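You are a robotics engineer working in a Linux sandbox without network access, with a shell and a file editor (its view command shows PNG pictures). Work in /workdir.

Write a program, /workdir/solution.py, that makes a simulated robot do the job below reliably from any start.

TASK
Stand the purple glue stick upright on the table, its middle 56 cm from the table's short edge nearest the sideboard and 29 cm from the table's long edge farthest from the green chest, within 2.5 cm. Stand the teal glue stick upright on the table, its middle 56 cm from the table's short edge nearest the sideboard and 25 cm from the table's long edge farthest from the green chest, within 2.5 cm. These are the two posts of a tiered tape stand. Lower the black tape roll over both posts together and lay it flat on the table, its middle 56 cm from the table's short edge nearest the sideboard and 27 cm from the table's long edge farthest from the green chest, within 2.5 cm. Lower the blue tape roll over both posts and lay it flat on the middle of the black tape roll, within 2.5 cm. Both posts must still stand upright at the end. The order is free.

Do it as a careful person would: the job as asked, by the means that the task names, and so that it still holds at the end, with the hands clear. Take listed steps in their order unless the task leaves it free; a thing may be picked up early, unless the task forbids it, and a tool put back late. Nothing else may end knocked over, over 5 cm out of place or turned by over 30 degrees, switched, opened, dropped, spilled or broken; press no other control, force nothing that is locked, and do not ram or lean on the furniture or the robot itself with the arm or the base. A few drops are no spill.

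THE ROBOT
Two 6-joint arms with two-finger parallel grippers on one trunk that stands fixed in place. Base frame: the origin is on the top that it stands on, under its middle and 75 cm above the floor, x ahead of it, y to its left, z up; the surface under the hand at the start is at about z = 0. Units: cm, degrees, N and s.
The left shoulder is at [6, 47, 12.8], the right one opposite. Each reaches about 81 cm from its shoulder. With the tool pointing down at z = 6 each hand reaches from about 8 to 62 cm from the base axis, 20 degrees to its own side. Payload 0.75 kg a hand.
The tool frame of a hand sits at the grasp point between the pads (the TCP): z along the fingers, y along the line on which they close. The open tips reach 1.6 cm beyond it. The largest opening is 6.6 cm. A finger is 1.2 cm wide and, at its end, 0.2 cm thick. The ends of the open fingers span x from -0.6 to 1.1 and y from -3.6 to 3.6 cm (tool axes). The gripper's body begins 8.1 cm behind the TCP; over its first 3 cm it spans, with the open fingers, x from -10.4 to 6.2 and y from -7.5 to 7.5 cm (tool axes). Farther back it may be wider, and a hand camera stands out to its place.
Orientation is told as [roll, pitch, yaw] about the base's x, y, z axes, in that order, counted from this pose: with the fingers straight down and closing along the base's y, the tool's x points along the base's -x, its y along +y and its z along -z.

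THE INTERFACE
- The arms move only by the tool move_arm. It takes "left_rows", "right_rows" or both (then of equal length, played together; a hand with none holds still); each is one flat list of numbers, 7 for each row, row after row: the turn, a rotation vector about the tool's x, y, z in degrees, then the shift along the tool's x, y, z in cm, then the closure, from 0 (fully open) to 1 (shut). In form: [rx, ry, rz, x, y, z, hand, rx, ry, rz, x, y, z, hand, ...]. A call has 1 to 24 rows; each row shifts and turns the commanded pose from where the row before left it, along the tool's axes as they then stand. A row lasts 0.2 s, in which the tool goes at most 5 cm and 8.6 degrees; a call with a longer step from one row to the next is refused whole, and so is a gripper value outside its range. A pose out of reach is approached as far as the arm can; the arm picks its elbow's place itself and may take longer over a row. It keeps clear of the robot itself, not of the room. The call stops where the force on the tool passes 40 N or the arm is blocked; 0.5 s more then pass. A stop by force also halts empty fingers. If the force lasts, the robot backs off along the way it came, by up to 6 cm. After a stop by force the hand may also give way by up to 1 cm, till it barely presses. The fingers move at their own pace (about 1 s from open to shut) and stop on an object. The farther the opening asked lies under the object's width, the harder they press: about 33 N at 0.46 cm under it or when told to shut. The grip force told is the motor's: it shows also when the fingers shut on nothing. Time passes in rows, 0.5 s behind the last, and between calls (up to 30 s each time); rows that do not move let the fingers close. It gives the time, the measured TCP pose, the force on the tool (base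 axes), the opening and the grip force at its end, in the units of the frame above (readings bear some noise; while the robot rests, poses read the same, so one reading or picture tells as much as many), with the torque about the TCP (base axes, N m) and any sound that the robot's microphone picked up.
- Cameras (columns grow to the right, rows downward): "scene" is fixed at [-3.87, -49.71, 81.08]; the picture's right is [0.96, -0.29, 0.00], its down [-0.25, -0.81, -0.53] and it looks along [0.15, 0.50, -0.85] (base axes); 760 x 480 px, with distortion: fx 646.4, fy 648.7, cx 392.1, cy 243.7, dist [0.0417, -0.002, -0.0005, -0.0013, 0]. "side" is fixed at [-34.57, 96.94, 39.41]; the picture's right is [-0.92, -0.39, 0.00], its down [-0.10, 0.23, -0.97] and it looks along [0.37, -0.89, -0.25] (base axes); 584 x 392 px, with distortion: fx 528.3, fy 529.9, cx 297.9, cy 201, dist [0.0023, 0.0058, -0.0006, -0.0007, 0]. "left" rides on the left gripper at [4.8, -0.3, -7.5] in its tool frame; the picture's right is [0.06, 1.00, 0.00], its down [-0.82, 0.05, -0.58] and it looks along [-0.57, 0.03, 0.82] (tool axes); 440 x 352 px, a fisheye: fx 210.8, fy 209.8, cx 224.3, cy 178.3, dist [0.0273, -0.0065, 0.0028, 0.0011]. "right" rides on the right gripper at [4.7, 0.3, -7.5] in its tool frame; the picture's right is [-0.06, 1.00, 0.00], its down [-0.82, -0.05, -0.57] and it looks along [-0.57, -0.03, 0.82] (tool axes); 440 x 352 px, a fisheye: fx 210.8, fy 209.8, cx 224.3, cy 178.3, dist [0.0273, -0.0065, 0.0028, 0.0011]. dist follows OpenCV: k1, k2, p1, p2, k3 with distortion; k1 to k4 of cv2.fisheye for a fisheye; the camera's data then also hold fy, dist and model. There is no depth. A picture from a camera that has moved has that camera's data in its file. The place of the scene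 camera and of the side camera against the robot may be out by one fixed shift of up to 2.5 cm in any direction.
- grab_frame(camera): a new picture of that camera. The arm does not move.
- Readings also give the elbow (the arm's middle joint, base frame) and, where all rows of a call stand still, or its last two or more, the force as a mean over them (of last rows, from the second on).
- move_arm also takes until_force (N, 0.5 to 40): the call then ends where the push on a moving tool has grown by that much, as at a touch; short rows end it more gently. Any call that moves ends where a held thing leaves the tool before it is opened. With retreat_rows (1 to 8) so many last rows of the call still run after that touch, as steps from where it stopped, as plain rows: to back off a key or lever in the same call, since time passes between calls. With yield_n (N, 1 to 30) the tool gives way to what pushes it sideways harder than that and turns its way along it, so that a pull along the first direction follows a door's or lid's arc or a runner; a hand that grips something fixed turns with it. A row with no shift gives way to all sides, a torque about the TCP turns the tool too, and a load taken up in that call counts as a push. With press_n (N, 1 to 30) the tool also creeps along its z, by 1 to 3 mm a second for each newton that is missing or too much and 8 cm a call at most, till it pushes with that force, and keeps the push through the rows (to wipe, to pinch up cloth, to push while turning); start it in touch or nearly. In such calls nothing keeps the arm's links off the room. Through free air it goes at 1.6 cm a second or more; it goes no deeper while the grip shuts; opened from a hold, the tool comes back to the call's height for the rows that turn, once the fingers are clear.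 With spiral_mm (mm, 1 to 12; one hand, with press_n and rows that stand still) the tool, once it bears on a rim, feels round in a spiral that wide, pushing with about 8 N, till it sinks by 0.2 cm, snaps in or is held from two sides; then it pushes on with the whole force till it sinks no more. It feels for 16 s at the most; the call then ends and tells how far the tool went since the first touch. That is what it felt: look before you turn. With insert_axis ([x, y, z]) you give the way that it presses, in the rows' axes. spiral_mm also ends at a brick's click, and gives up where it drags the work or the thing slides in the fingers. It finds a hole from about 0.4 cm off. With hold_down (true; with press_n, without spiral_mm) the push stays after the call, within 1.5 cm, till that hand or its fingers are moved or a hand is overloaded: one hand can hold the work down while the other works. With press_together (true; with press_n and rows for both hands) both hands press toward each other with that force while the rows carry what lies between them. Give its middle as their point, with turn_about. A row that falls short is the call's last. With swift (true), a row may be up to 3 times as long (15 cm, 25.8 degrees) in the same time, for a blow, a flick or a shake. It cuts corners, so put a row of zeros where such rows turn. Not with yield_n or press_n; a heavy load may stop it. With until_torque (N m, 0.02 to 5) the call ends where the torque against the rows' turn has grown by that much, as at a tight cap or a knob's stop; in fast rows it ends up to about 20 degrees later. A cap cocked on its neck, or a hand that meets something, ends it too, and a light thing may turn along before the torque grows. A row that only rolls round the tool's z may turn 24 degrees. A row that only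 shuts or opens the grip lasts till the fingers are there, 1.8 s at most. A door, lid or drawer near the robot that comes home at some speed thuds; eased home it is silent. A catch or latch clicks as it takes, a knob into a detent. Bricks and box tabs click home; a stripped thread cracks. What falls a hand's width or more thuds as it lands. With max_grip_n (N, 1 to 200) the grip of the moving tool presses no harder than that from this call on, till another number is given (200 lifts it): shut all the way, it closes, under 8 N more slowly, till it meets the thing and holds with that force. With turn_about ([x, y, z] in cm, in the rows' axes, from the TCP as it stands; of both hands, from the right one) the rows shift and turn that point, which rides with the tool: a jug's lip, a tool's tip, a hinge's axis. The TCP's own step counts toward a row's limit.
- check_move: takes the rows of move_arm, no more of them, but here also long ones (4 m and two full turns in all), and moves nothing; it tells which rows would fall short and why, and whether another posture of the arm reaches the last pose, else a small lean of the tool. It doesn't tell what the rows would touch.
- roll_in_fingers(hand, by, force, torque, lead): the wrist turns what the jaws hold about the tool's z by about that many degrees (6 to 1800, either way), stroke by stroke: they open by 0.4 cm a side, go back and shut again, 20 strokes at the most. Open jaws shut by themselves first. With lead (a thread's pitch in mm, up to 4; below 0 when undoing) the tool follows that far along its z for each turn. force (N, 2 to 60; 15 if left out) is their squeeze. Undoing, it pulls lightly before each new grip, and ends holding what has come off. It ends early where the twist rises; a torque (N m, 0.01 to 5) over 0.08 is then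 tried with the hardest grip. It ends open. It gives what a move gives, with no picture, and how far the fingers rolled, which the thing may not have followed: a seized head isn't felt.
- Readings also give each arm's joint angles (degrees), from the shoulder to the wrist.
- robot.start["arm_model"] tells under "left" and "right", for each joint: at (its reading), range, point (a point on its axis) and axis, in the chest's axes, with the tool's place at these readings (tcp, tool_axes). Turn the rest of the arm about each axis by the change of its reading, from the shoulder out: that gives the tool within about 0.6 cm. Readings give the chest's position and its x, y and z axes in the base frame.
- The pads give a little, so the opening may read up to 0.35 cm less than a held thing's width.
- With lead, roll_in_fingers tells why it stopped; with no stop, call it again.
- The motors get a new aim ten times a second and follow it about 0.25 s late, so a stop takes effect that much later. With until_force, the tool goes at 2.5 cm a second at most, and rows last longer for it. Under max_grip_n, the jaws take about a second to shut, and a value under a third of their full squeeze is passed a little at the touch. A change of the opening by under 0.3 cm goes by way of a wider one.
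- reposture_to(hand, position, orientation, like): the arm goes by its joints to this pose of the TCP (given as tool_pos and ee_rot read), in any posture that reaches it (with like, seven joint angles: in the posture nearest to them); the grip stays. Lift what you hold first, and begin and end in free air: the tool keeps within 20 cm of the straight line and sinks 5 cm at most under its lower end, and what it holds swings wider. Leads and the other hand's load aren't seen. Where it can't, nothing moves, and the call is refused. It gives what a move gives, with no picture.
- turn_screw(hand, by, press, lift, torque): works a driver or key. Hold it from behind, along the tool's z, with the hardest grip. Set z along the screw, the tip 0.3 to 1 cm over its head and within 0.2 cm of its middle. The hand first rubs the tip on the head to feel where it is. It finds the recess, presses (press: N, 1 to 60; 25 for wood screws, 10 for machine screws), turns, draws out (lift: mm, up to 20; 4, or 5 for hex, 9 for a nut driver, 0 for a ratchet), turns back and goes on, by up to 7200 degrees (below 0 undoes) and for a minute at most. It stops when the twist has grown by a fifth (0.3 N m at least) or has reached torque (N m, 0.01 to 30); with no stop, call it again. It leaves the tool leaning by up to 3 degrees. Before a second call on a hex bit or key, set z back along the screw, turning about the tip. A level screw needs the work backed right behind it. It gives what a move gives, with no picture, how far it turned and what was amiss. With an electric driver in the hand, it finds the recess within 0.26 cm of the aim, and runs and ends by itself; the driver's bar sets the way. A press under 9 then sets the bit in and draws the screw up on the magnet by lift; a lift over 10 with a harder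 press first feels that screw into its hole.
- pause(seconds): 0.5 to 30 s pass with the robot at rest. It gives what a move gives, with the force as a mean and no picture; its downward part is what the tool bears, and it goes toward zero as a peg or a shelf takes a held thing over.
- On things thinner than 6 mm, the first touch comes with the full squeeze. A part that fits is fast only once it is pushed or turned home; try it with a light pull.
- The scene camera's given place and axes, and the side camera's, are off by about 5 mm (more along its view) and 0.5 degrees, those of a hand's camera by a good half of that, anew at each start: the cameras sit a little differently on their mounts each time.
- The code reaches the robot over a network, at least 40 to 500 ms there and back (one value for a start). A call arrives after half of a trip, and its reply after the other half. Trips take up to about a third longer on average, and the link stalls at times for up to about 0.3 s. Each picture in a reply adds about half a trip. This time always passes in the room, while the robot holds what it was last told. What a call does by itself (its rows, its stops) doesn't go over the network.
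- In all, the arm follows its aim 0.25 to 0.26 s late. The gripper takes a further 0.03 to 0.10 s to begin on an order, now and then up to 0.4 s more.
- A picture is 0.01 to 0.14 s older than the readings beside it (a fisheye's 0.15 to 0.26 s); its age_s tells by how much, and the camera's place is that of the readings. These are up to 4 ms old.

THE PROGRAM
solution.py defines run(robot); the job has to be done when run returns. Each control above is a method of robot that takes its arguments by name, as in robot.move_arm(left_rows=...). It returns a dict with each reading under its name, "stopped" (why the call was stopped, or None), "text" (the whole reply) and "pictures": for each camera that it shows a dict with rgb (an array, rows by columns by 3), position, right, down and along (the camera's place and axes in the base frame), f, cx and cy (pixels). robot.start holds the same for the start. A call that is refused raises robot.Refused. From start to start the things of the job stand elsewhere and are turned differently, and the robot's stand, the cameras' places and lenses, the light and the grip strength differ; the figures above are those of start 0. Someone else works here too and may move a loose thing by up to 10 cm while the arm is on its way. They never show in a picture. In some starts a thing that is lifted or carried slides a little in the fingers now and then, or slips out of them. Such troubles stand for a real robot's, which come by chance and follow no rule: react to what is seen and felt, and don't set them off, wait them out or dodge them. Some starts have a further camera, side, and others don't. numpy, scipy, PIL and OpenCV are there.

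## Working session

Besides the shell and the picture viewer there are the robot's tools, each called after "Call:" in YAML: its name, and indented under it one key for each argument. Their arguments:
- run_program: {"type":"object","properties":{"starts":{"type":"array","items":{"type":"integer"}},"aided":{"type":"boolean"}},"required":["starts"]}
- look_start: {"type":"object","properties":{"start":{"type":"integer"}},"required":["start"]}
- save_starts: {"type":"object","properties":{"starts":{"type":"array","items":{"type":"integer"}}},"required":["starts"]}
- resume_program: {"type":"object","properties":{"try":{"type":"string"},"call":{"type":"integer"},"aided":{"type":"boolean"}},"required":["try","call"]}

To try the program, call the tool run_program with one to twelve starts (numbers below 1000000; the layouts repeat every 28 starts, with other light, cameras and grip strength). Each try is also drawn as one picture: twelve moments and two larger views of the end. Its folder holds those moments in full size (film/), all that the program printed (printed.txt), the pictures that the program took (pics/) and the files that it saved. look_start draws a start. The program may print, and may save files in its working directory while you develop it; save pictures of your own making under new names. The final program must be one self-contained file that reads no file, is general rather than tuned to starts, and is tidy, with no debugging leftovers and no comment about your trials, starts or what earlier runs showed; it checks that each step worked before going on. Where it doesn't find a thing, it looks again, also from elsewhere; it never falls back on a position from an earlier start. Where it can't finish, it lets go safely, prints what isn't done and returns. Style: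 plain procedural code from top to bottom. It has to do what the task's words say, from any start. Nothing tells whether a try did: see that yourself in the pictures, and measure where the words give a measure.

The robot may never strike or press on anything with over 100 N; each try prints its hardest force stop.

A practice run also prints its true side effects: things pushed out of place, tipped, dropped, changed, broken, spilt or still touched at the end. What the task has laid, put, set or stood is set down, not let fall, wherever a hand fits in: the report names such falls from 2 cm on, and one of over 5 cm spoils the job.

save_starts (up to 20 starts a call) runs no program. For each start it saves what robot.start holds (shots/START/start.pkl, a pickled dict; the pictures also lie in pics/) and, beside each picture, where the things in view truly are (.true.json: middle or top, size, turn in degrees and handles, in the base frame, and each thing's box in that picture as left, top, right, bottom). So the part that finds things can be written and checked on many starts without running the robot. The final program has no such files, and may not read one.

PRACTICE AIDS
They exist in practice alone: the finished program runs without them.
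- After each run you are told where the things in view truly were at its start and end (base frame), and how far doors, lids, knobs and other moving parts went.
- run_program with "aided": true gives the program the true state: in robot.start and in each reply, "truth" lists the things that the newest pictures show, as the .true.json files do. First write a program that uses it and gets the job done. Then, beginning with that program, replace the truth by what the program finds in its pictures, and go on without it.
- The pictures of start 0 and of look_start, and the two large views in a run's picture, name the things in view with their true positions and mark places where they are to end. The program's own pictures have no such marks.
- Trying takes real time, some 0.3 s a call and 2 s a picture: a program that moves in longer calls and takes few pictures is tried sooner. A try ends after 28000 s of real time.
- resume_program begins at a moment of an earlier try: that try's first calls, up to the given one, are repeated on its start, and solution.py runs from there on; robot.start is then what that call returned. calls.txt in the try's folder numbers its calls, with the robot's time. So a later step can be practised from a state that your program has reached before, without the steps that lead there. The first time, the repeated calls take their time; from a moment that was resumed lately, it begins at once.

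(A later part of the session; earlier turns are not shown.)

View /workdir/shots/0/pics/000_scene.png

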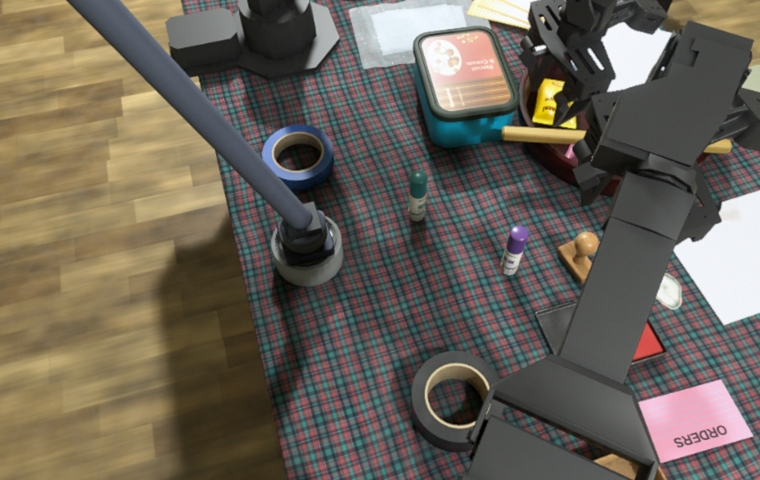

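```bash
cd /workdir; cat > summ.py <<'E'
import json,pickle,glob,numpy as np
for s in range(40):
    d=pickle.load(open(f'shots/{s}/start.pkl','rb'))
    th={}
    al=[]
    for f in glob.glob(f'shots/{s}/pics/*.true.json'):
        for t in json.load(open(f))['things']:
            key=(t['name'],tuple(t.get('centre',t.get('top'))))
            th[key]=t
    print('==',s,list(d['pictures']), d['pictures']['scene']['position'],d['pictures']['scene']['along'], d['pictures']['scene']['rgb'].shape, 'L',d['left_tool_pos'],'R',d['right_tool_pos'], d['chest position'])
    for k,t in sorted(th.items()):
        if k[0] in('glue stick','duct tape','masking tape','work table'):
            print('   ',k,t['size'],t['yaw'],t.get('tilt'))
    print('    others:',sorted(set(k[0] for k in th)-{'glue stick','duct tape','masking tape','work table'}))
E
python3 summ.py
```

```text
== 0 ['scene', 'right', 'left', 'side'] [ -3.87 -49.71  81.08] [ 0.1529  0.503  -0.8506] (480, 760, 3) L [35.37, 2.11, 19.67] R [27.19, -22.7, 30.66] [0.01, -0.01, 12.8]
    ('duct tape', (12.7, -27.5, 2.4)) [11.5, 11.5, 4.8] -147.0 0
    ('glue stick', (17.5, 2.4, 4.9)) [2.5, 2.4, 9.7] 29.0 0
    ('glue stick', (27.4, -10.5, 4.9)) [2.5, 2.4, 9.7] -53.0 0
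    ('masking tape', (2.7, 17.8, 1.3)) [11.2, 11.2, 2.5] -69.0 0
    ('work table', (32.6, 14.2, 0.0)) [148.3, 81.2] 90.0 None
    others: ['cake pack', 'drink sachet', 'fruit bread pack', 'ice cream tub', 'ink pad', 'rubber stamp', 'tub lid', 'wafer pack', 'wooden bowl', 'wooden stick']
== 1 ['scene', 'right', 'left', 'side'] [-37.28 -37.37  61.81] [ 0.6991  0.3779 -0.607 ] (480, 760, 3) L [34.92, 5.84, 19.68] R [37.21, -28.25, 23.75] [-0.02, 0.01, 12.81]
    ('duct tape', (13.0, -17.2, 2.4)) [11.5, 11.5, 4.8] -59.0 0
    ('glue stick', (21.0, 3.9, 4.9)) [2.5, 2.4, 9.7] -122.0 0
    ('glue stick', (30.0, -13.9, 4.9)) [2.5, 2.4, 9.7] 42.0 0
    ('masking tape', (11.4, 10.8, 1.3)) [11.2, 11.2, 2.5] -84.0 0
    ('work table', (32.6, 14.2, 0.0)) [148.3, 81.2] 90.0 None
    others: ['cake pack', 'drink sachet', 'fruit bread pack', 'ice cream tub', 'index card', 'ink pad', 'rubber stamp', 'tub lid', 'wafer pack', 'wooden bowl', 'wooden stick']
== 2 ['scene', 'right', 'left', 'side'] [ 0.07 57.04 62.3 ] [ 0.1007 -0.7523 -0.651 ] (480, 760, 3) L [35.16, 2.1, 18.21] R [34.57, -40.34, 30.66] [-0.01, -0.0, 12.8]
    ('duct tape', (13.7, -27.5, 2.4)) [11.5, 11.5, 4.8] 65.0 0
    ('glue stick', (21.6, -14.3, 4.9)) [2.5, 2.4, 9.7] -16.0 0
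    ('glue stick', (28.3, -9.7, 4.9)) [2.5, 2.4, 9.7] -134.0 0
    ('masking tape', (8.6, 14.9, 1.3)) [11.2, 11.2, 2.5] 172.0 0
    ('work table', (32.6, 14.2, 0.0)) [148.3, 81.2] 90.0 None
    others: ['cake pack', 'drink sachet', 'fruit bread pack', 'ice cream tub', 'rubber stamp', 'tub lid', 'wafer pack', 'wooden bowl', 'wooden stick']
== 3 ['scene', 'right', 'left', 'side'] [-51.48 -43.63  55.17] [ 0.7974  0.3617 -0.483 ] (480, 760, 3) L [29.04, 0.18, 19.65] R [31.95, -41.17, 22.47] [-0.01, 0.0, 12.78]
    ('duct tape', (15.4, -29.9, 2.4)) [11.5, 11.5, 4.8] 42.0 0
    ('glue stick', (10.5, -18.0, 4.9)) [2.5, 2.4, 9.7] 146.0 0
    ('glue stick', (28.5, 0.2, 4.9)) [2.5, 2.4, 9.7] -171.0 0
    ('masking tape', (14.8, 10.7, 1.3)) [11.2, 11.2, 2.5] 96.0 0
    ('work table', (32.6, 14.2, 0.0)) [148.3, 81.2] 90.0 None
    others: ['cake pack', 'fruit bread pack', 'ice cream tub', 'index card', 'ink pad', 'packing box', 'rubber stamp', 'tub lid', 'wafer pack', 'wooden bowl', 'wooden stick']
== 4 ['scene', 'right', 'left', 'side'] [-42.78 -33.05  72.1 ] [ 0.6176  0.3056 -0.7247] (480, 760, 3) L [29.04, -0.03, 19.76] R [39.23, -45.65, 24.17] [0.01, -0.0, 12.8]
    ('duct tape', (4.1, -29.0, 2.4)) [11.5, 11.5, 4.8] 59.0 0
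    ('glue stick', (22.1, -19.4, 4.9)) [2.5, 2.4, 9.7] 132.0 0
    ('glue stick', (29.4, -11.4, 4.9)) [2.5, 2.4, 9.7] -164.0 0
    ('masking tape', (6.2, 17.5, 1.3)) [11.2, 11.2, 2.5] -83.0 0
    ('work table', (32.6, 9.2, 0.0)) [148.3, 81.2] 90.0 None
    others: ['cake pack', 'fruit bread pack', 'ice cream tub', 'index card', 'ink pad', 'packing box', 'rubber stamp', 'tub lid', 'wafer pack', 'wooden bowl', 'wooden stick']
== 5 ['scene', 'right', 'left', 'side'] [-4.77 62.03 53.63] [ 0.1653 -0.8137 -0.5573] (480, 760, 3) L [34.44, 8.47, 23.94] R [34.89, -23.11, 23.87] [-0.01, 0.0, 12.8]
    ('duct tape', (5.7, -16.5, 2.4)) [11.5, 11.5, 4.8] 20.0 0
    ('glue stick', (21.5, -9.3, 4.9)) [2.5, 2.4, 9.7] -59.0 0
    ('glue stick', (27.9, 1.9, 4.9)) [2.5, 2.4, 9.7] -9.0 0
    ('masking tape', (7.4, 15.0, 1.3)) [11.2, 11.2, 2.5] 68.0 0
    ('work table', (32.6, 19.2, 0.0)) [148.3, 81.2] 90.0 None
    others: ['cake pack', 'fruit bread pack', 'ice cream tub', 'index card', 'ink pad', 'packing box', 'rubber stamp', 'tub lid', 'wafer pack', 'wooden bowl', 'wooden stick']
== 6 ['scene', 'right', 'left', 'side'] [-42.14 -31.62  73.  ] [ 0.667   0.1944 -0.7192] (480, 760, 3) L [28.99, -1.15, 19.79] R [34.62, -43.7, 30.14] [-0.01, -0.02, 12.8]
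    ('duct tape', (4.1, -27.1, 2.4)) [11.5, 11.5, 4.8] -2.0 0
    ('glue stick', (20.5, -19.0, 4.9)) [2.5, 2.4, 9.7] 76.0 0
    ('glue stick', (26.4, -8.5, 4.9)) [2.5, 2.4, 9.7] -124.0 0
    ('masking tape', (5.1, 12.8, 1.3)) [11.2, 11.2, 2.5] -2.0 0
    ('work table', (32.6, 14.2, 0.0)) [148.3, 81.2] 90.0 None
    others: ['cake pack', 'fruit bread pack', 'ice cream tub', 'index card', 'ink pad', 'packing box', 'rubber stamp', 'tub lid', 'wafer pack', 'wooden bowl', 'wooden stick']
== 7 ['scene', 'right', 'left', 'side'] [-11.6  -55.66  71.29] [ 0.2857  0.6226 -0.7285] (480, 760, 3) L [28.95, 1.19, 19.75] R [38.06, -31.47, 26.6] [-0.01, 0.0, 12.8]
    ('duct tape', (13.6, -20.2, 2.4)) [11.5, 11.5, 4.8] -17.0 0
    ('glue stick', (25.6, -3.7, 4.9)) [2.5, 2.4, 9.7] -142.0 0
    ('glue stick', (31.2, -12.6, 4.9)) [2.5, 2.4, 9.7] -50.0 0
    ('masking tape', (4.1, 16.3, 1.3)) [11.2, 11.2, 2.5] 17.0 0
    ('work table', (32.6, 14.2, 0.0)) [148.3, 81.2] 90.0 None
    others: ['cake pack', 'fruit bread pack', 'ice cream tub', 'index card', 'ink pad', 'packing box', 'rubber stamp', 'tub lid', 'wafer pack', 'wooden bowl', 'wooden stick']
== 8 ['scene', 'right', 'left', 'side'] [-11.24 -40.03  75.04] [ 0.2749  0.504  -0.8188] (480, 760, 3) L [36.48, 20.49, 22.39] R [26.91, -10.92, 19.89] [0.01, -0.0, 12.78]
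    ('duct tape', (1.6, -19.9, 2.4)) [11.5, 11.5, 4.8] -166.0 0
    ('glue stick', (13.8, 8.8, 4.9)) [2.5, 2.4, 9.7] 154.0 0
    ('glue stick', (28.5, -5.9, 4.9)) [2.5, 2.4, 9.7] -53.0 0
    ('masking tape', (14.3, 28.2, 1.3)) [11.2, 11.2, 2.5] 53.0 0
    ('work table', (32.6, 19.2, 0.0)) [148.3, 81.2] 90.0 None
    others: ['cake pack', 'drink sachet', 'fruit bread pack', 'ice cream tub', 'ink pad', 'rubber stamp', 'tub lid', 'wooden bowl', 'wooden stick']
== 9 ['scene', 'right', 'left', 'side'] [87.15 10.3  76.64] [-0.7745 -0.0713 -0.6286] (480, 760, 3) L [39.68, 46.96, 27.24] R [37.05, -40.46, 27.67] [0.0, -0.0, 12.82]
    ('duct tape', (6.1, -27.4, 2.4)) [11.5, 11.5, 4.8] 64.0 0
    ('glue stick', (24.0, -9.2, 4.9)) [2.5, 2.4, 9.7] -59.0 0
    ('glue stick', (31.7, -14.7, 4.9)) [2.5, 2.4, 9.7] 59.0 0
    ('masking tape', (7.4, 14.0, 1.3)) [11.2, 11.2, 2.5] 114.0 0
    ('work table', (32.6, 9.2, 0.0)) [148.3, 81.2] 90.0 None
    others: ['clear plastic bag', 'index card', 'ink pad', 'plain paper slip', 'pressed-flat bag blank', 'second bag of the finished pile', 'top bag of the finished pile', 'top blank of the fanned pile']
== 10 ['scene', 'right', 'left', 'side'] [-38.41 -80.1   75.82] [ 0.4395  0.6836 -0.5826] (480, 760, 3) L [35.06, 5.19, 19.78] R [32.6, -26.27, 27.06] [-0.0, 0.0, 12.79]
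    ('duct tape', (4.4, -23.4, 2.4)) [11.5, 11.5, 4.8] -32.0 0
    ('glue stick', (23.3, -6.4, 4.9)) [2.5, 2.4, 9.7] 16.0 0
    ('glue stick', (31.1, -9.8, 4.9)) [2.5, 2.4, 9.7] 103.0 0
    ('masking tape', (11.7, 16.1, 1.3)) [11.2, 11.2, 2.5] 62.0 0
    ('work table', (32.6, 14.2, 0.0)) [148.3, 81.2] 90.0 None
    others: ['cake pack', 'drink sachet', 'fruit bread pack', 'ice cream tub', 'ink pad', 'rubber stamp', 'tub lid', 'wafer pack', 'wooden bowl', 'wooden stick']
== 11 ['scene', 'right', 'left', 'side'] [-5.99 54.76 68.74] [ 0.1751 -0.6611 -0.7296] (480, 760, 3) L [29.02, 0.82, 19.79] R [28.37, -21.24, 29.44] [0.01, 0.0, 12.8]
    ('duct tape', (13.5, -30.1, 2.4)) [11.5, 11.5, 4.8] 159.0 0
    ('glue stick', (13.7, 6.0, 4.9)) [2.5, 2.4, 9.7] -115.0 0
    ('glue stick', (28.3, -10.6, 4.9)) [2.5, 2.4, 9.7] -37.0 0
    ('masking tape', (2.8, 21.3, 1.3)) [11.2, 11.2, 2.5] 77.0 0
    ('work table', (32.6, 14.2, 0.0)) [148.3, 81.2] 90.0 None
    others: ['cake pack', 'drink sachet', 'fruit bread pack', 'ice cream tub', 'index card', 'ink pad', 'rubber stamp', 'tub lid', 'wafer pack', 'wooden bowl', 'wooden stick']
== 12 ['scene', 'right', 'left', 'side'] [-26.73 -65.45  75.65] [ 0.4886  0.5473 -0.6795] (480, 760, 3) L [28.96, -1.3, 19.68] R [37.85, -45.2, 26.05] [-0.01, 0.01, 12.79]
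    ('duct tape', (4.3, -21.9, 2.4)) [11.5, 11.5, 4.8] -131.0 0
    ('glue stick', (23.0, -5.4, 4.9)) [2.5, 2.4, 9.7] 176.0 0
    ('glue stick', (28.8, -12.8, 4.9)) [2.5, 2.4, 9.7] 120.0 0
    ('masking tape', (8.6, 15.1, 1.3)) [11.2, 11.2, 2.5] 147.0 0
    ('work table', (32.6, 14.2, 0.0)) [148.3, 81.2] 90.0 None
    others: ['cake pack', 'fruit bread pack', 'ice cream tub', 'index card', 'ink pad', 'packing box', 'rubber stamp', 'tub lid', 'wafer pack', 'wooden bowl', 'wooden stick']
== 13 ['scene', 'right', 'left', 'side'] [-27.35 -37.19  78.23] [ 0.5398  0.3238 -0.777 ] (480, 760, 3) L [35.15, 4.42, 19.73] R [38.9, -35.48, 24.13] [-0.0, -0.01, 12.8]
    ('duct tape', (12.5, -17.7, 2.4)) [11.5, 11.5, 4.8] -34.0 0
    ('glue stick', (23.5, -2.4, 4.9)) [2.5, 2.4, 9.7] -10.0 0
    ('glue stick', (25.4, -14.8, 4.9)) [2.5, 2.4, 9.7] 64.0 0
    ('masking tape', (8.6, 17.4, 1.3)) [11.2, 11.2, 2.5] -61.0 0
    ('work table', (32.6, 14.2, 0.0)) [148.3, 81.2] 90.0 None
    others: ['cake pack', 'fruit bread pack', 'ice cream tub', 'index card', 'ink pad', 'packing box', 'rubber stamp', 'tub lid', 'wafer pack', 'wooden bowl', 'wooden stick']
== 14 ['scene', 'right', 'left', 'side'] [155.23  15.84 111.51] [-0.8318 -0.0899 -0.5477] (480, 760, 3) L [39.55, 46.99, 20.44] R [33.72, -44.07, 27.99] [0.02, -0.01, 12.8]
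    ('duct tape', (19.5, -34.3, 2.4)) [11.5, 11.5, 4.8] 79.0 0
    ('glue stick', (13.4, -0.4, 4.9)) [2.5, 2.4, 9.7] -110.0 0
    ('glue stick', (18.7, -18.9, 4.9)) [2.5, 2.4, 9.7] 118.0 0
    ('masking tape', (2.3, 14.0, 1.3)) [11.2, 11.2, 2.5] -110.0 0
    ('work table', (32.6, 9.2, 0.0)) [148.3, 81.2] 90.0 None
    others: ['clear plastic bag', 'plain paper slip', 'pressed-flat bag blank', 'second bag of the finished pile', 'top bag of the finished pile', 'top blank of the fanned pile', 'water dish']
== 15 ['scene', 'right', 'left', 'side'] [-19.39 -56.6   65.2 ] [ 0.3804  0.6493 -0.6586] (480, 760, 3) L [34.25, 9.09, 19.83] R [37.41, -30.45, 26.28] [-0.01, 0.01, 12.8]
    ('duct tape', (12.8, -21.9, 2.4)) [11.5, 11.5, 4.8] 137.0 0
    ('glue stick', (21.5, 4.5, 4.9)) [2.5, 2.4, 9.7] -26.0 0
    ('glue stick', (27.6, -7.8, 4.9)) [2.5, 2.4, 9.7] -172.0 0
    ('masking tape', (14.1, 19.7, 1.3)) [11.2, 11.2, 2.5] 131.0 0
    ('work table', (32.6, 14.2, 0.0)) [148.3, 81.2] 90.0 None
    others: ['cake pack', 'drink sachet', 'fruit bread pack', 'ice cream tub', 'index card', 'ink pad', 'rubber stamp', 'tub lid', 'wafer pack', 'wooden bowl', 'wooden stick']
== 16 ['scene', 'right', 'left', 'side'] [ -8.49 -48.71  70.13] [ 0.3118  0.5938 -0.7417] (480, 760, 3) L [31.97, 15.25, 27.19] R [37.03, -19.34, 19.92] [-0.01, -0.01, 12.8]
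    ('duct tape', (5.3, -18.7, 2.4)) [11.5, 11.5, 4.8] 100.0 0
    ('glue stick', (15.7, -10.8, 4.9)) [2.5, 2.4, 9.7] -125.0 0
    ('glue stick', (20.6, 15.3, 4.9)) [2.5, 2.4, 9.7] 62.0 0
    ('masking tape', (4.5, 18.4, 1.3)) [11.2, 11.2, 2.5] -158.0 0
    ('work table', (32.6, 19.2, 0.0)) [148.3, 81.2] 90.0 None
    others: ['cake pack', 'fruit bread pack', 'ice cream tub', 'index card', 'ink pad', 'open bag blank', 'packing box', 'rubber stamp', 'tub lid', 'wooden bowl', 'wooden stick']
== 17 ['scene', 'right', 'left', 'side'] [-10.69  41.75  78.83] [ 0.2716 -0.5125 -0.8146] (480, 760, 3) L [35.23, 3.54, 19.77] R [31.64, -27.41, 31.55] [0.0, -0.02, 12.8]
    ('duct tape', (12.7, -22.7, 2.4)) [11.5, 11.5, 4.8] -153.0 0
    ('glue stick', (28.8, -5.1, 4.9)) [2.5, 2.4, 9.7] 40.0 0
    ('glue stick', (31.0, -14.1, 4.9)) [2.5, 2.4, 9.7] -17.0 0
    ('masking tape', (2.9, 22.3, 1.3)) [11.2, 11.2, 2.5] 81.0 0
    ('work table', (32.6, 14.2, 0.0)) [148.3, 81.2] 90.0 None
    others: ['cake pack', 'drink sachet', 'fruit bread pack', 'ice cream tub', 'rubber stamp', 'tub lid', 'wafer pack', 'wooden bowl', 'wooden stick']
== 18 ['scene', 'right', 'left', 'side'] [-3.93 61.07 67.96] [ 0.1001 -0.7373 -0.6681] (480, 760, 3) L [33.63, 11.03, 19.8] R [38.69, -15.8, 19.82] [0.01, -0.01, 12.8]
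    ('duct tape', (3.1, -21.4, 2.4)) [11.5, 11.5, 4.8] 98.0 0
    ('glue stick', (12.7, 6.6, 4.9)) [2.5, 2.4, 9.7] 47.0 0
    ('glue stick', (23.5, -7.3, 4.9)) [2.5, 2.4, 9.7] -171.0 0
    ('masking tape', (11.9, 18.9, 1.3)) [11.2, 11.2, 2.5] -47.0 0
    ('work table', (32.6, 19.2, 0.0)) [148.3, 81.2] 90.0 None
    others: ['cake pack', 'drink sachet', 'fruit bread pack', 'ice cream tub', 'index card', 'ink pad', 'rubber stamp', 'tub lid', 'wafer pack', 'wooden bowl', 'wooden stick']
== 19 ['scene', 'right', 'left', 'side'] [-24.7  -51.36  60.33] [ 0.4961  0.6176 -0.6103] (480, 760, 3) L [33.63, 11.01, 19.77] R [29.75, -19.28, 28.96] [0.0, 0.01, 12.78]
    ('duct tape', (9.9, -18.7, 2.4)) [11.5, 11.5, 4.8] -49.0 0
    ('glue stick', (22.2, 3.6, 4.9)) [2.5, 2.4, 9.7] -57.0 0
    ('glue stick', (23.1, -11.2, 4.9)) [2.5, 2.4, 9.7] 107.0 0
    ('masking tape', (7.0, 24.9, 1.3)) [11.2, 11.2, 2.5] -107.0 0
    ('work table', (32.6, 14.2, 0.0)) [148.3, 81.2] 90.0 None
    others: ['cake pack', 'drink sachet', 'fruit bread pack', 'ice cream tub', 'rubber stamp', 'tub lid', 'wafer pack', 'wooden bowl', 'wooden stick']
== 20 ['scene', 'right', 'left', 'side'] [-25.2  -39.51  68.47] [ 0.5041  0.4672 -0.7264] (480, 760, 3) L [33.64, 11.09, 19.77] R [36.78, -19.97, 22.04] [-0.0, 0.0, 12.8]
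    ('duct tape', (13.3, -19.0, 2.4)) [11.5, 11.5, 4.8] 155.0 0
    ('glue stick', (18.3, 9.4, 4.9)) [2.5, 2.4, 9.7] 20.0 0
    ('glue stick', (23.9, -18.4, 4.9)) [2.5, 2.4, 9.7] 13.0 0
    ('masking tape', (9.8, 26.4, 1.3)) [11.2, 11.2, 2.5] 139.0 0
    ('work table', (32.6, 19.2, 0.0)) [148.3, 81.2] 90.0 None
    others: ['cake pack', 'drink sachet', 'fruit bread pack', 'ice cream tub', 'index card', 'ink pad', 'rubber stamp', 'tub lid', 'wafer pack', 'wooden bowl', 'wooden stick']
== 21 ['scene', 'right', 'left', 'side'] [-21.67  66.49  98.44] [ 0.2836 -0.6131 -0.7374] (480, 760, 3) L [28.96, 0.71, 19.74] R [34.08, -31.29, 29.04] [-0.01, 0.01, 12.8]
    ('duct tape', (5.0, -22.6, 2.4)) [11.5, 11.5, 4.8] -20.0 0
    ('glue stick', (22.1, 1.6, 4.9)) [2.5, 2.4, 9.7] 116.0 0
    ('glue stick', (28.0, -6.8, 4.9)) [2.5, 2.4, 9.7] -155.0 0
    ('masking tape', (4.3, 14.8, 1.3)) [11.2, 11.2, 2.5] -22.0 0
    ('work table', (32.6, 14.2, 0.0)) [148.3, 81.2] 90.0 None
    others: ['cake pack', 'fruit bread pack', 'ice cream tub', 'index card', 'ink pad', 'packing box', 'rubber stamp', 'tub lid', 'wafer pack', 'wooden bowl', 'wooden stick']
== 22 ['scene', 'right', 'left', 'side'] [ 73.76 -44.52  64.37] [-0.7497  0.3262 -0.5758] (480, 760, 3) L [29.0, -1.25, 19.71] R [35.34, -43.74, 30.29] [0.0, 0.0, 12.79]
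    ('duct tape', (11.7, -31.0, 2.4)) [11.5, 11.5, 4.8] -153.0 0
    ('glue stick', (18.4, -19.4, 4.9)) [2.5, 2.4, 9.7] -92.0 0
    ('glue stick', (30.0, -0.5, 4.9)) [2.5, 2.4, 9.7] 103.0 0
    ('masking tape', (9.7, 13.6, 1.3)) [11.2, 11.2, 2.5] 27.0 0
    ('work table', (32.6, 14.2, 0.0)) [148.3, 81.2] 90.0 None
    others: ['cake pack', 'fruit bread pack', 'ice cream tub', 'index card', 'ink pad', 'packing box', 'rubber stamp', 'tub lid', 'wafer pack', 'wooden bowl', 'wooden stick']
== 23 ['scene', 'right', 'left', 'side'] [-12.62 -45.9   76.04] [ 0.2955  0.5122 -0.8064] (480, 760, 3) L [33.6, 11.23, 22.25] R [31.89, -15.59, 24.29] [-0.02, -0.01, 12.8]
    ('duct tape', (4.2, -22.3, 2.4)) [11.5, 11.5, 4.8] -158.0 0
    ('glue stick', (20.1, -10.6, 4.9)) [2.5, 2.4, 9.7] -30.0 0
    ('glue stick', (29.2, 7.2, 4.9)) [2.5, 2.4, 9.7] 81.0 0
    ('masking tape', (3.1, 19.8, 1.3)) [11.2, 11.2, 2.5] -56.0 0
    ('work table', (32.6, 19.2, 0.0)) [148.3, 81.2] 90.0 None
    others: ['cake pack', 'drink sachet', 'fruit bread pack', 'ice cream tub', 'index card', 'ink pad', 'rubber stamp', 'tub lid', 'wafer pack', 'wooden bowl', 'wooden stick']
== 24 ['scene', 'right', 'left', 'side'] [-14.65  53.07  70.63] [ 0.3229 -0.6297 -0.7065] (480, 760, 3) L [34.68, 7.31, 22.95] R [30.96, -28.21, 32.76] [0.01, 0.0, 12.81]
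    ('duct tape', (12.3, -17.9, 2.4)) [11.5, 11.5, 4.8] -11.0 0
    ('glue stick', (24.6, -21.3, 4.9)) [2.5, 2.4, 9.7] -11.0 0
    ('glue stick', (24.7, 6.2, 4.9)) [2.5, 2.4, 9.7] -163.0 0
    ('masking tape', (6.2, 23.2, 1.3)) [11.2, 11.2, 2.5] 9.0 0
    ('work table', (32.6, 14.2, 0.0)) [148.3, 81.2] 90.0 None
    others: ['cake pack', 'drink sachet', 'fruit bread pack', 'ice cream tub', 'rubber stamp', 'tub lid', 'wafer pack', 'wooden bowl', 'wooden stick']
== 25 ['scene', 'right', 'left', 'side'] [-23.83  52.2   65.2 ] [ 0.3943 -0.6154 -0.6825] (480, 760, 3) L [34.46, 8.29, 19.8] R [31.36, -16.38, 23.96] [0.01, -0.01, 12.81]
    ('duct tape', (19.1, -26.2, 2.4)) [11.5, 11.5, 4.8] -88.0 0
    ('glue stick', (14.4, -13.6, 4.9)) [2.5, 2.4, 9.7] 31.0 0
    ('glue stick', (28.2, 1.2, 4.9)) [2.5, 2.4, 9.7] -174.0 0
    ('masking tape', (14.0, 26.3, 1.3)) [11.2, 11.2, 2.5] 22.0 0
    ('work table', (32.6, 19.2, 0.0)) [148.3, 81.2] 90.0 None
    others: ['cake pack', 'drink sachet', 'fruit bread pack', 'ice cream tub', 'ink pad', 'rubber stamp', 'tub lid', 'wafer pack', 'wooden bowl', 'wooden stick']
== 26 ['scene', 'right', 'left', 'side'] [63.58 42.34 85.12] [-0.5152 -0.4824 -0.7084] (480, 760, 3) L [39.64, 46.97, 23.07] R [27.28, -39.08, 23.6] [-0.0, 0.01, 12.8]
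    ('duct tape', (15.2, -24.8, 2.4)) [11.5, 11.5, 4.8] 6.0 0
    ('glue stick', (17.0, -34.2, 4.9)) [2.5, 2.4, 9.7] -110.0 0
    ('glue stick', (17.3, -1.8, 4.9)) [2.5, 2.4, 9.7] 32.0 0
    ('masking tape', (10.7, 25.1, 1.3)) [11.2, 11.2, 2.5] 174.0 0
    ('work table', (32.6, 9.2, 0.0)) [148.3, 81.2] 90.0 None
    others: ['clear plastic bag', 'index card', 'ink pad', 'packing box', 'plain paper slip', 'pressed-flat bag blank', 'second bag of the finished pile', 'top bag of the finished pile']
== 27 ['scene', 'right', 'left', 'side'] [-16.51  58.    53.39] [ 0.3093 -0.7623 -0.5686] (480, 760, 3) L [34.5, 8.06, 19.83] R [32.22, -26.73, 24.27] [0.01, -0.01, 12.8]
    ('duct tape', (13.0, -27.4, 2.4)) [11.5, 11.5, 4.8] 107.0 0
    ('glue stick', (20.9, 5.4, 4.9)) [2.5, 2.4, 9.7] 62.0 0
    ('glue stick', (31.1, -8.9, 4.9)) [2.5, 2.4, 9.7] 129.0 0
    ('masking tape', (5.3, 18.3, 1.3)) [11.2, 11.2, 2.5] -16.0 0
    ('work table', (32.6, 14.2, 0.0)) [148.3, 81.2] 90.0 None
    others: ['cake pack', 'drink sachet', 'fruit bread pack', 'ice cream tub', 'index card', 'ink pad', 'rubber stamp', 'tub lid', 'wafer pack', 'wooden bowl', 'wooden stick']
== 28 ['scene', 'right', 'left', 'side'] [-17.38  60.23 106.3 ] [ 0.2571 -0.5197 -0.8147] (480, 760, 3) L [35.37, 1.94, 19.69] R [27.94, -21.79, 30.16] [-0.01, 0.01, 12.8]
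    ('duct tape', (12.7, -27.5, 2.4)) [11.5, 11.5, 4.8] -147.0 0
    ('glue stick', (17.5, 2.4, 4.9)) [2.5, 2.4, 9.7] 29.0 0
    ('glue stick', (27.4, -10.5, 4.9)) [2.5, 2.4, 9.7] -53.0 0
    ('masking tape', (2.7, 17.8, 1.3)) [11.2, 11.2, 2.5] -69.0 0
    ('work table', (32.6, 14.2, 0.0)) [148.3, 81.2] 90.0 None
    others: ['cake pack', 'drink sachet', 'fruit bread pack', 'ice cream tub', 'ink pad', 'rubber stamp', 'tub lid', 'wafer pack', 'wooden bowl', 'wooden stick']
== 29 ['scene', 'right', 'left', 'side'] [-40.5  -43.31  52.51] [ 0.742   0.4569 -0.4905] (480, 760, 3) L [35.12, 4.66, 19.69] R [29.87, -29.33, 30.8] [0.0, -0.01, 12.8]
    ('duct tape', (13.0, -17.2, 2.4)) [11.5, 11.5, 4.8] -59.0 0
    ('glue stick', (21.0, 3.9, 4.9)) [2.5, 2.4, 9.7] -122.0 0
    ('glue stick', (30.0, -13.9, 4.9)) [2.5, 2.4, 9.7] 42.0 0
    ('masking tape', (11.4, 10.8, 1.3)) [11.2, 11.2, 2.5] -84.0 0
    ('work table', (32.6, 14.2, 0.0)) [148.3, 81.2] 90.0 None
    others: ['cake pack', 'drink sachet', 'fruit bread pack', 'ice cream tub', 'rubber stamp', 'tub lid', 'wafer pack', 'wooden bowl', 'wooden stick']
== 30 ['scene', 'right', 'left', 'side'] [  4.15 -50.17  77.67] [ 0.0792  0.5277 -0.8457] (480, 760, 3) L [29.01, 0.55, 19.76] R [29.68, -29.52, 29.86] [-0.0, 0.02, 12.81]
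    ('duct tape', (13.7, -27.5, 2.4)) [11.5, 11.5, 4.8] 65.0 0
    ('glue stick', (21.6, -14.3, 4.9)) [2.5, 2.4, 9.7] -16.0 0
    ('glue stick', (28.3, -9.7, 4.9)) [2.5, 2.4, 9.7] -134.0 0
    ('masking tape', (8.6, 14.9, 1.3)) [11.2, 11.2, 2.5] 172.0 0
    ('work table', (32.6, 14.2, 0.0)) [148.3, 81.2] 90.0 None
    others: ['cake pack', 'fruit bread pack', 'ice cream tub', 'index card', 'ink pad', 'packing box', 'rubber stamp', 'tub lid', 'wafer pack', 'wooden bowl', 'wooden stick']
== 31 ['scene', 'right', 'left', 'side'] [-29.42 -52.02  64.64] [ 0.5537  0.522  -0.6488] (480, 760, 3) L [28.98, 1.35, 19.68] R [32.95, -30.53, 29.56] [0.01, 0.01, 12.79]
    ('duct tape', (15.4, -29.9, 2.4)) [11.5, 11.5, 4.8] 42.0 0
    ('glue stick', (10.5, -18.0, 4.9)) [2.5, 2.4, 9.7] 146.0 0
    ('glue stick', (28.5, 0.2, 4.9)) [2.5, 2.4, 9.7] -171.0 0
    ('masking tape', (14.8, 10.7, 1.3)) [11.2, 11.2, 2.5] 96.0 0
    ('work table', (32.6, 14.2, 0.0)) [148.3, 81.2] 90.0 None
    others: ['cake pack', 'fruit bread pack', 'ice cream tub', 'index card', 'ink pad', 'packing box', 'rubber stamp', 'tub lid', 'wafer pack', 'wooden bowl', 'wooden stick']
== 32 ['scene', 'right', 'left', 'side'] [  4.9   80.84 115.46] [ 0.1536 -0.6132 -0.7748] (480, 760, 3) L [39.59, 47.07, 20.46] R [27.79, -37.47, 30.5] [-0.01, 0.0, 12.81]
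    ('duct tape', (4.1, -29.0, 2.4)) [11.5, 11.5, 4.8] 59.0 0
    ('glue stick', (22.1, -19.4, 4.9)) [2.5, 2.4, 9.7] 132.0 0
    ('glue stick', (29.4, -11.4, 4.9)) [2.5, 2.4, 9.7] -164.0 0
    ('masking tape', (6.2, 17.5, 1.3)) [11.2, 11.2, 2.5] -83.0 0
    ('work table', (32.6, 9.2, 0.0)) [148.3, 81.2] 90.0 None
    others: ['clear plastic bag', 'plain paper slip', 'pressed-flat bag blank', 'second bag of the finished pile', 'top bag of the finished pile', 'top blank of the fanned pile', 'water dish']
== 33 ['scene', 'right', 'left', 'side'] [-28.87  74.44  80.87] [ 0.3429 -0.6899 -0.6375] (480, 760, 3) L [33.01, 12.88, 26.67] R [36.99, -19.48, 19.88] [0.01, -0.01, 12.83]
    ('duct tape', (5.7, -16.5, 2.4)) [11.5, 11.5, 4.8] 20.0 0
    ('glue stick', (21.5, -9.3, 4.9)) [2.5, 2.4, 9.7] -59.0 0
    ('glue stick', (27.9, 1.9, 4.9)) [2.5, 2.4, 9.7] -9.0 0
    ('masking tape', (7.4, 15.0, 1.3)) [11.2, 11.2, 2.5] 68.0 0
    ('work table', (32.6, 19.2, 0.0)) [148.3, 81.2] 90.0 None
    others: ['cake pack', 'fruit bread pack', 'ice cream tub', 'index card', 'ink pad', 'packing box', 'rubber stamp', 'tub lid', 'wafer pack', 'wooden bowl', 'wooden stick']
== 34 ['scene', 'right', 'left', 'side'] [-0.13 34.48 77.5 ] [ 0.1492 -0.5002 -0.8529] (480, 760, 3) L [29.01, -0.06, 19.73] R [29.11, -34.81, 23.92] [-0.0, 0.01, 12.81]
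    ('duct tape', (4.1, -27.1, 2.4)) [11.5, 11.5, 4.8] -2.0 0
    ('glue stick', (20.5, -19.0, 4.9)) [2.5, 2.4, 9.7] 76.0 0
    ('glue stick', (26.4, -8.5, 4.9)) [2.5, 2.4, 9.7] -124.0 0
    ('masking tape', (5.1, 12.8, 1.3)) [11.2, 11.2, 2.5] -2.0 0
    ('work table', (32.6, 14.2, 0.0)) [148.3, 81.2] 90.0 None
    others: ['cake pack', 'fruit bread pack', 'ice cream tub', 'index card', 'ink pad', 'packing box', 'rubber stamp', 'tub lid', 'wafer pack', 'wooden bowl', 'wooden stick']
== 35 ['scene', 'right', 'left', 'side'] [-16.21 -56.36  74.1 ] [ 0.3262  0.607  -0.7246] (480, 760, 3) L [35.29, 3.44, 19.81] R [39.33, -37.43, 25.89] [0.01, -0.01, 12.82]
    ('duct tape', (13.6, -20.2, 2.4)) [11.5, 11.5, 4.8] -17.0 0
    ('glue stick', (25.6, -3.7, 4.9)) [2.5, 2.4, 9.7] -142.0 0
    ('glue stick', (31.2, -12.6, 4.9)) [2.5, 2.4, 9.7] -50.0 0
    ('masking tape', (4.1, 16.3, 1.3)) [11.2, 11.2, 2.5] 17.0 0
    ('work table', (32.6, 14.2, 0.0)) [148.3, 81.2] 90.0 None
    others: ['cake pack', 'fruit bread pack', 'ice cream tub', 'index card', 'ink pad', 'packing box', 'rubber stamp', 'tub lid', 'wafer pack', 'wooden bowl', 'wooden stick']
== 36 ['scene', 'right', 'left', 'side'] [-13.69  52.8   70.94] [ 0.2587 -0.625  -0.7365] (480, 760, 3) L [36.21, 20.97, 19.95] R [26.68, -11.33, 19.88] [0.01, 0.01, 12.81]
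    ('duct tape', (1.6, -19.9, 2.4)) [11.5, 11.5, 4.8] -166.0 0
    ('glue stick', (13.8, 8.8, 4.9)) [2.5, 2.4, 9.7] 154.0 0
    ('glue stick', (28.5, -5.9, 4.9)) [2.5, 2.4, 9.7] -53.0 0
    ('masking tape', (14.3, 28.2, 1.3)) [11.2, 11.2, 2.5] 53.0 0
    ('work table', (32.6, 19.2, 0.0)) [148.3, 81.2] 90.0 None
    others: ['cake pack', 'drink sachet', 'fruit bread pack', 'ice cream tub', 'ink pad', 'rubber stamp', 'tub lid', 'wooden bowl', 'wooden stick']
== 37 ['scene', 'right', 'left', 'side'] [-51.86 -28.75  61.81] [ 0.7919  0.2109 -0.5731] (480, 760, 3) L [28.99, -0.37, 19.76] R [32.09, -40.8, 32.23] [0.0, 0.0, 12.79]
    ('duct tape', (6.1, -27.4, 2.4)) [11.5, 11.5, 4.8] 64.0 0
    ('glue stick', (24.0, -9.2, 4.9)) [2.5, 2.4, 9.7] -59.0 0
    ('glue stick', (31.7, -14.7, 4.9)) [2.5, 2.4, 9.7] 59.0 0
    ('masking tape', (7.4, 14.0, 1.3)) [11.2, 11.2, 2.5] 114.0 0
    ('work table', (32.6, 9.2, 0.0)) [148.3, 81.2] 90.0 None
    others: ['cake pack', 'fruit bread pack', 'ice cream tub', 'index card', 'ink pad', 'packing box', 'rubber stamp', 'tub lid', 'wafer pack', 'wooden bowl', 'wooden stick']
== 38 ['scene', 'right', 'left', 'side'] [-27.43 -60.32  59.08] [ 0.4518  0.6781 -0.5797] (480, 760, 3) L [35.38, 1.99, 19.7] R [34.06, -36.71, 24.66] [-0.0, 0.0, 12.79]
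    ('duct tape', (4.4, -23.4, 2.4)) [11.5, 11.5, 4.8] -32.0 0
    ('glue stick', (23.3, -6.4, 4.9)) [2.5, 2.4, 9.7] 16.0 0
    ('glue stick', (31.1, -9.8, 4.9)) [2.5, 2.4, 9.7] 103.0 0
    ('masking tape', (11.7, 16.1, 1.3)) [11.2, 11.2, 2.5] 62.0 0
    ('work table', (32.6, 14.2, 0.0)) [148.3, 81.2] 90.0 None
    others: ['cake pack', 'fruit bread pack', 'ice cream tub', 'index card', 'ink pad', 'packing box', 'rubber stamp', 'tub lid', 'wafer pack', 'wooden bowl', 'wooden stick']
== 39 ['scene', 'right', 'left', 'side'] [-5.44 39.83 82.82] [ 0.1748 -0.4979 -0.8494] (480, 760, 3) L [28.95, 1.19, 19.77] R [36.1, -29.3, 28.23] [0.01, -0.01, 12.78]
    ('duct tape', (13.5, -30.1, 2.4)) [11.5, 11.5, 4.8] 159.0 0
    ('glue stick', (13.7, 6.0, 4.9)) [2.5, 2.4, 9.7] -115.0 0
    ('glue stick', (28.3, -10.6, 4.9)) [2.5, 2.4, 9.7] -37.0 0
    ('masking tape', (2.8, 21.3, 1.3)) [11.2, 11.2, 2.5] 77.0 0
    ('work table', (32.6, 14.2, 0.0)) [148.3, 81.2] 90.0 None
    others: ['cake pack', 'fruit bread pack', 'ice cream tub', 'index card', 'ink pad', 'packing box', 'rubber stamp', 'tub lid', 'wafer pack', 'wooden bowl', 'wooden stick']
```

```bash
cd /workdir; mkdir -p tmp; cat > mont.py <<'E'
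import sys,cv2,numpy as np
def mont(files,out,cols,scale=1.0,labels=None):
    ims=[cv2.imread(f) if isinstance(f,str) else f for f in files]
    h=max(i.shape[0] for i in ims);w=max(i.shape[1] for i in ims)
    rows=(len(ims)+cols-1)//cols
    M=np.zeros((rows*h,cols*w,3),np.uint8)
    for k,i in enumerate(ims):
        i=i.copy()
        cv2.putText(i,str(labels[k]) if labels else str(k),(5,22),0,0.7,(0,255,255),2)
        M[k//cols*h:k//cols*h+i.shape[0],k%cols*w:k%cols*w+i.shape[1]]=i
    if scale!=1: M=cv2.resize(M,None,fx=scale,fy=scale,interpolation=cv2.INTER_AREA if scale<1 else cv2.INTER_CUBIC)
    cv2.imwrite(out,M)
if __name__=='__main__':
    for b in range(0,28,9):
        r=list(range(b,b+9))
        mont([f'shots/{s}/pics/000_scene.png' for s in r],f'tmp/scene_{b}.png',3,0.85,r)
E
python3 mont.py
```

```text
(no output)
```

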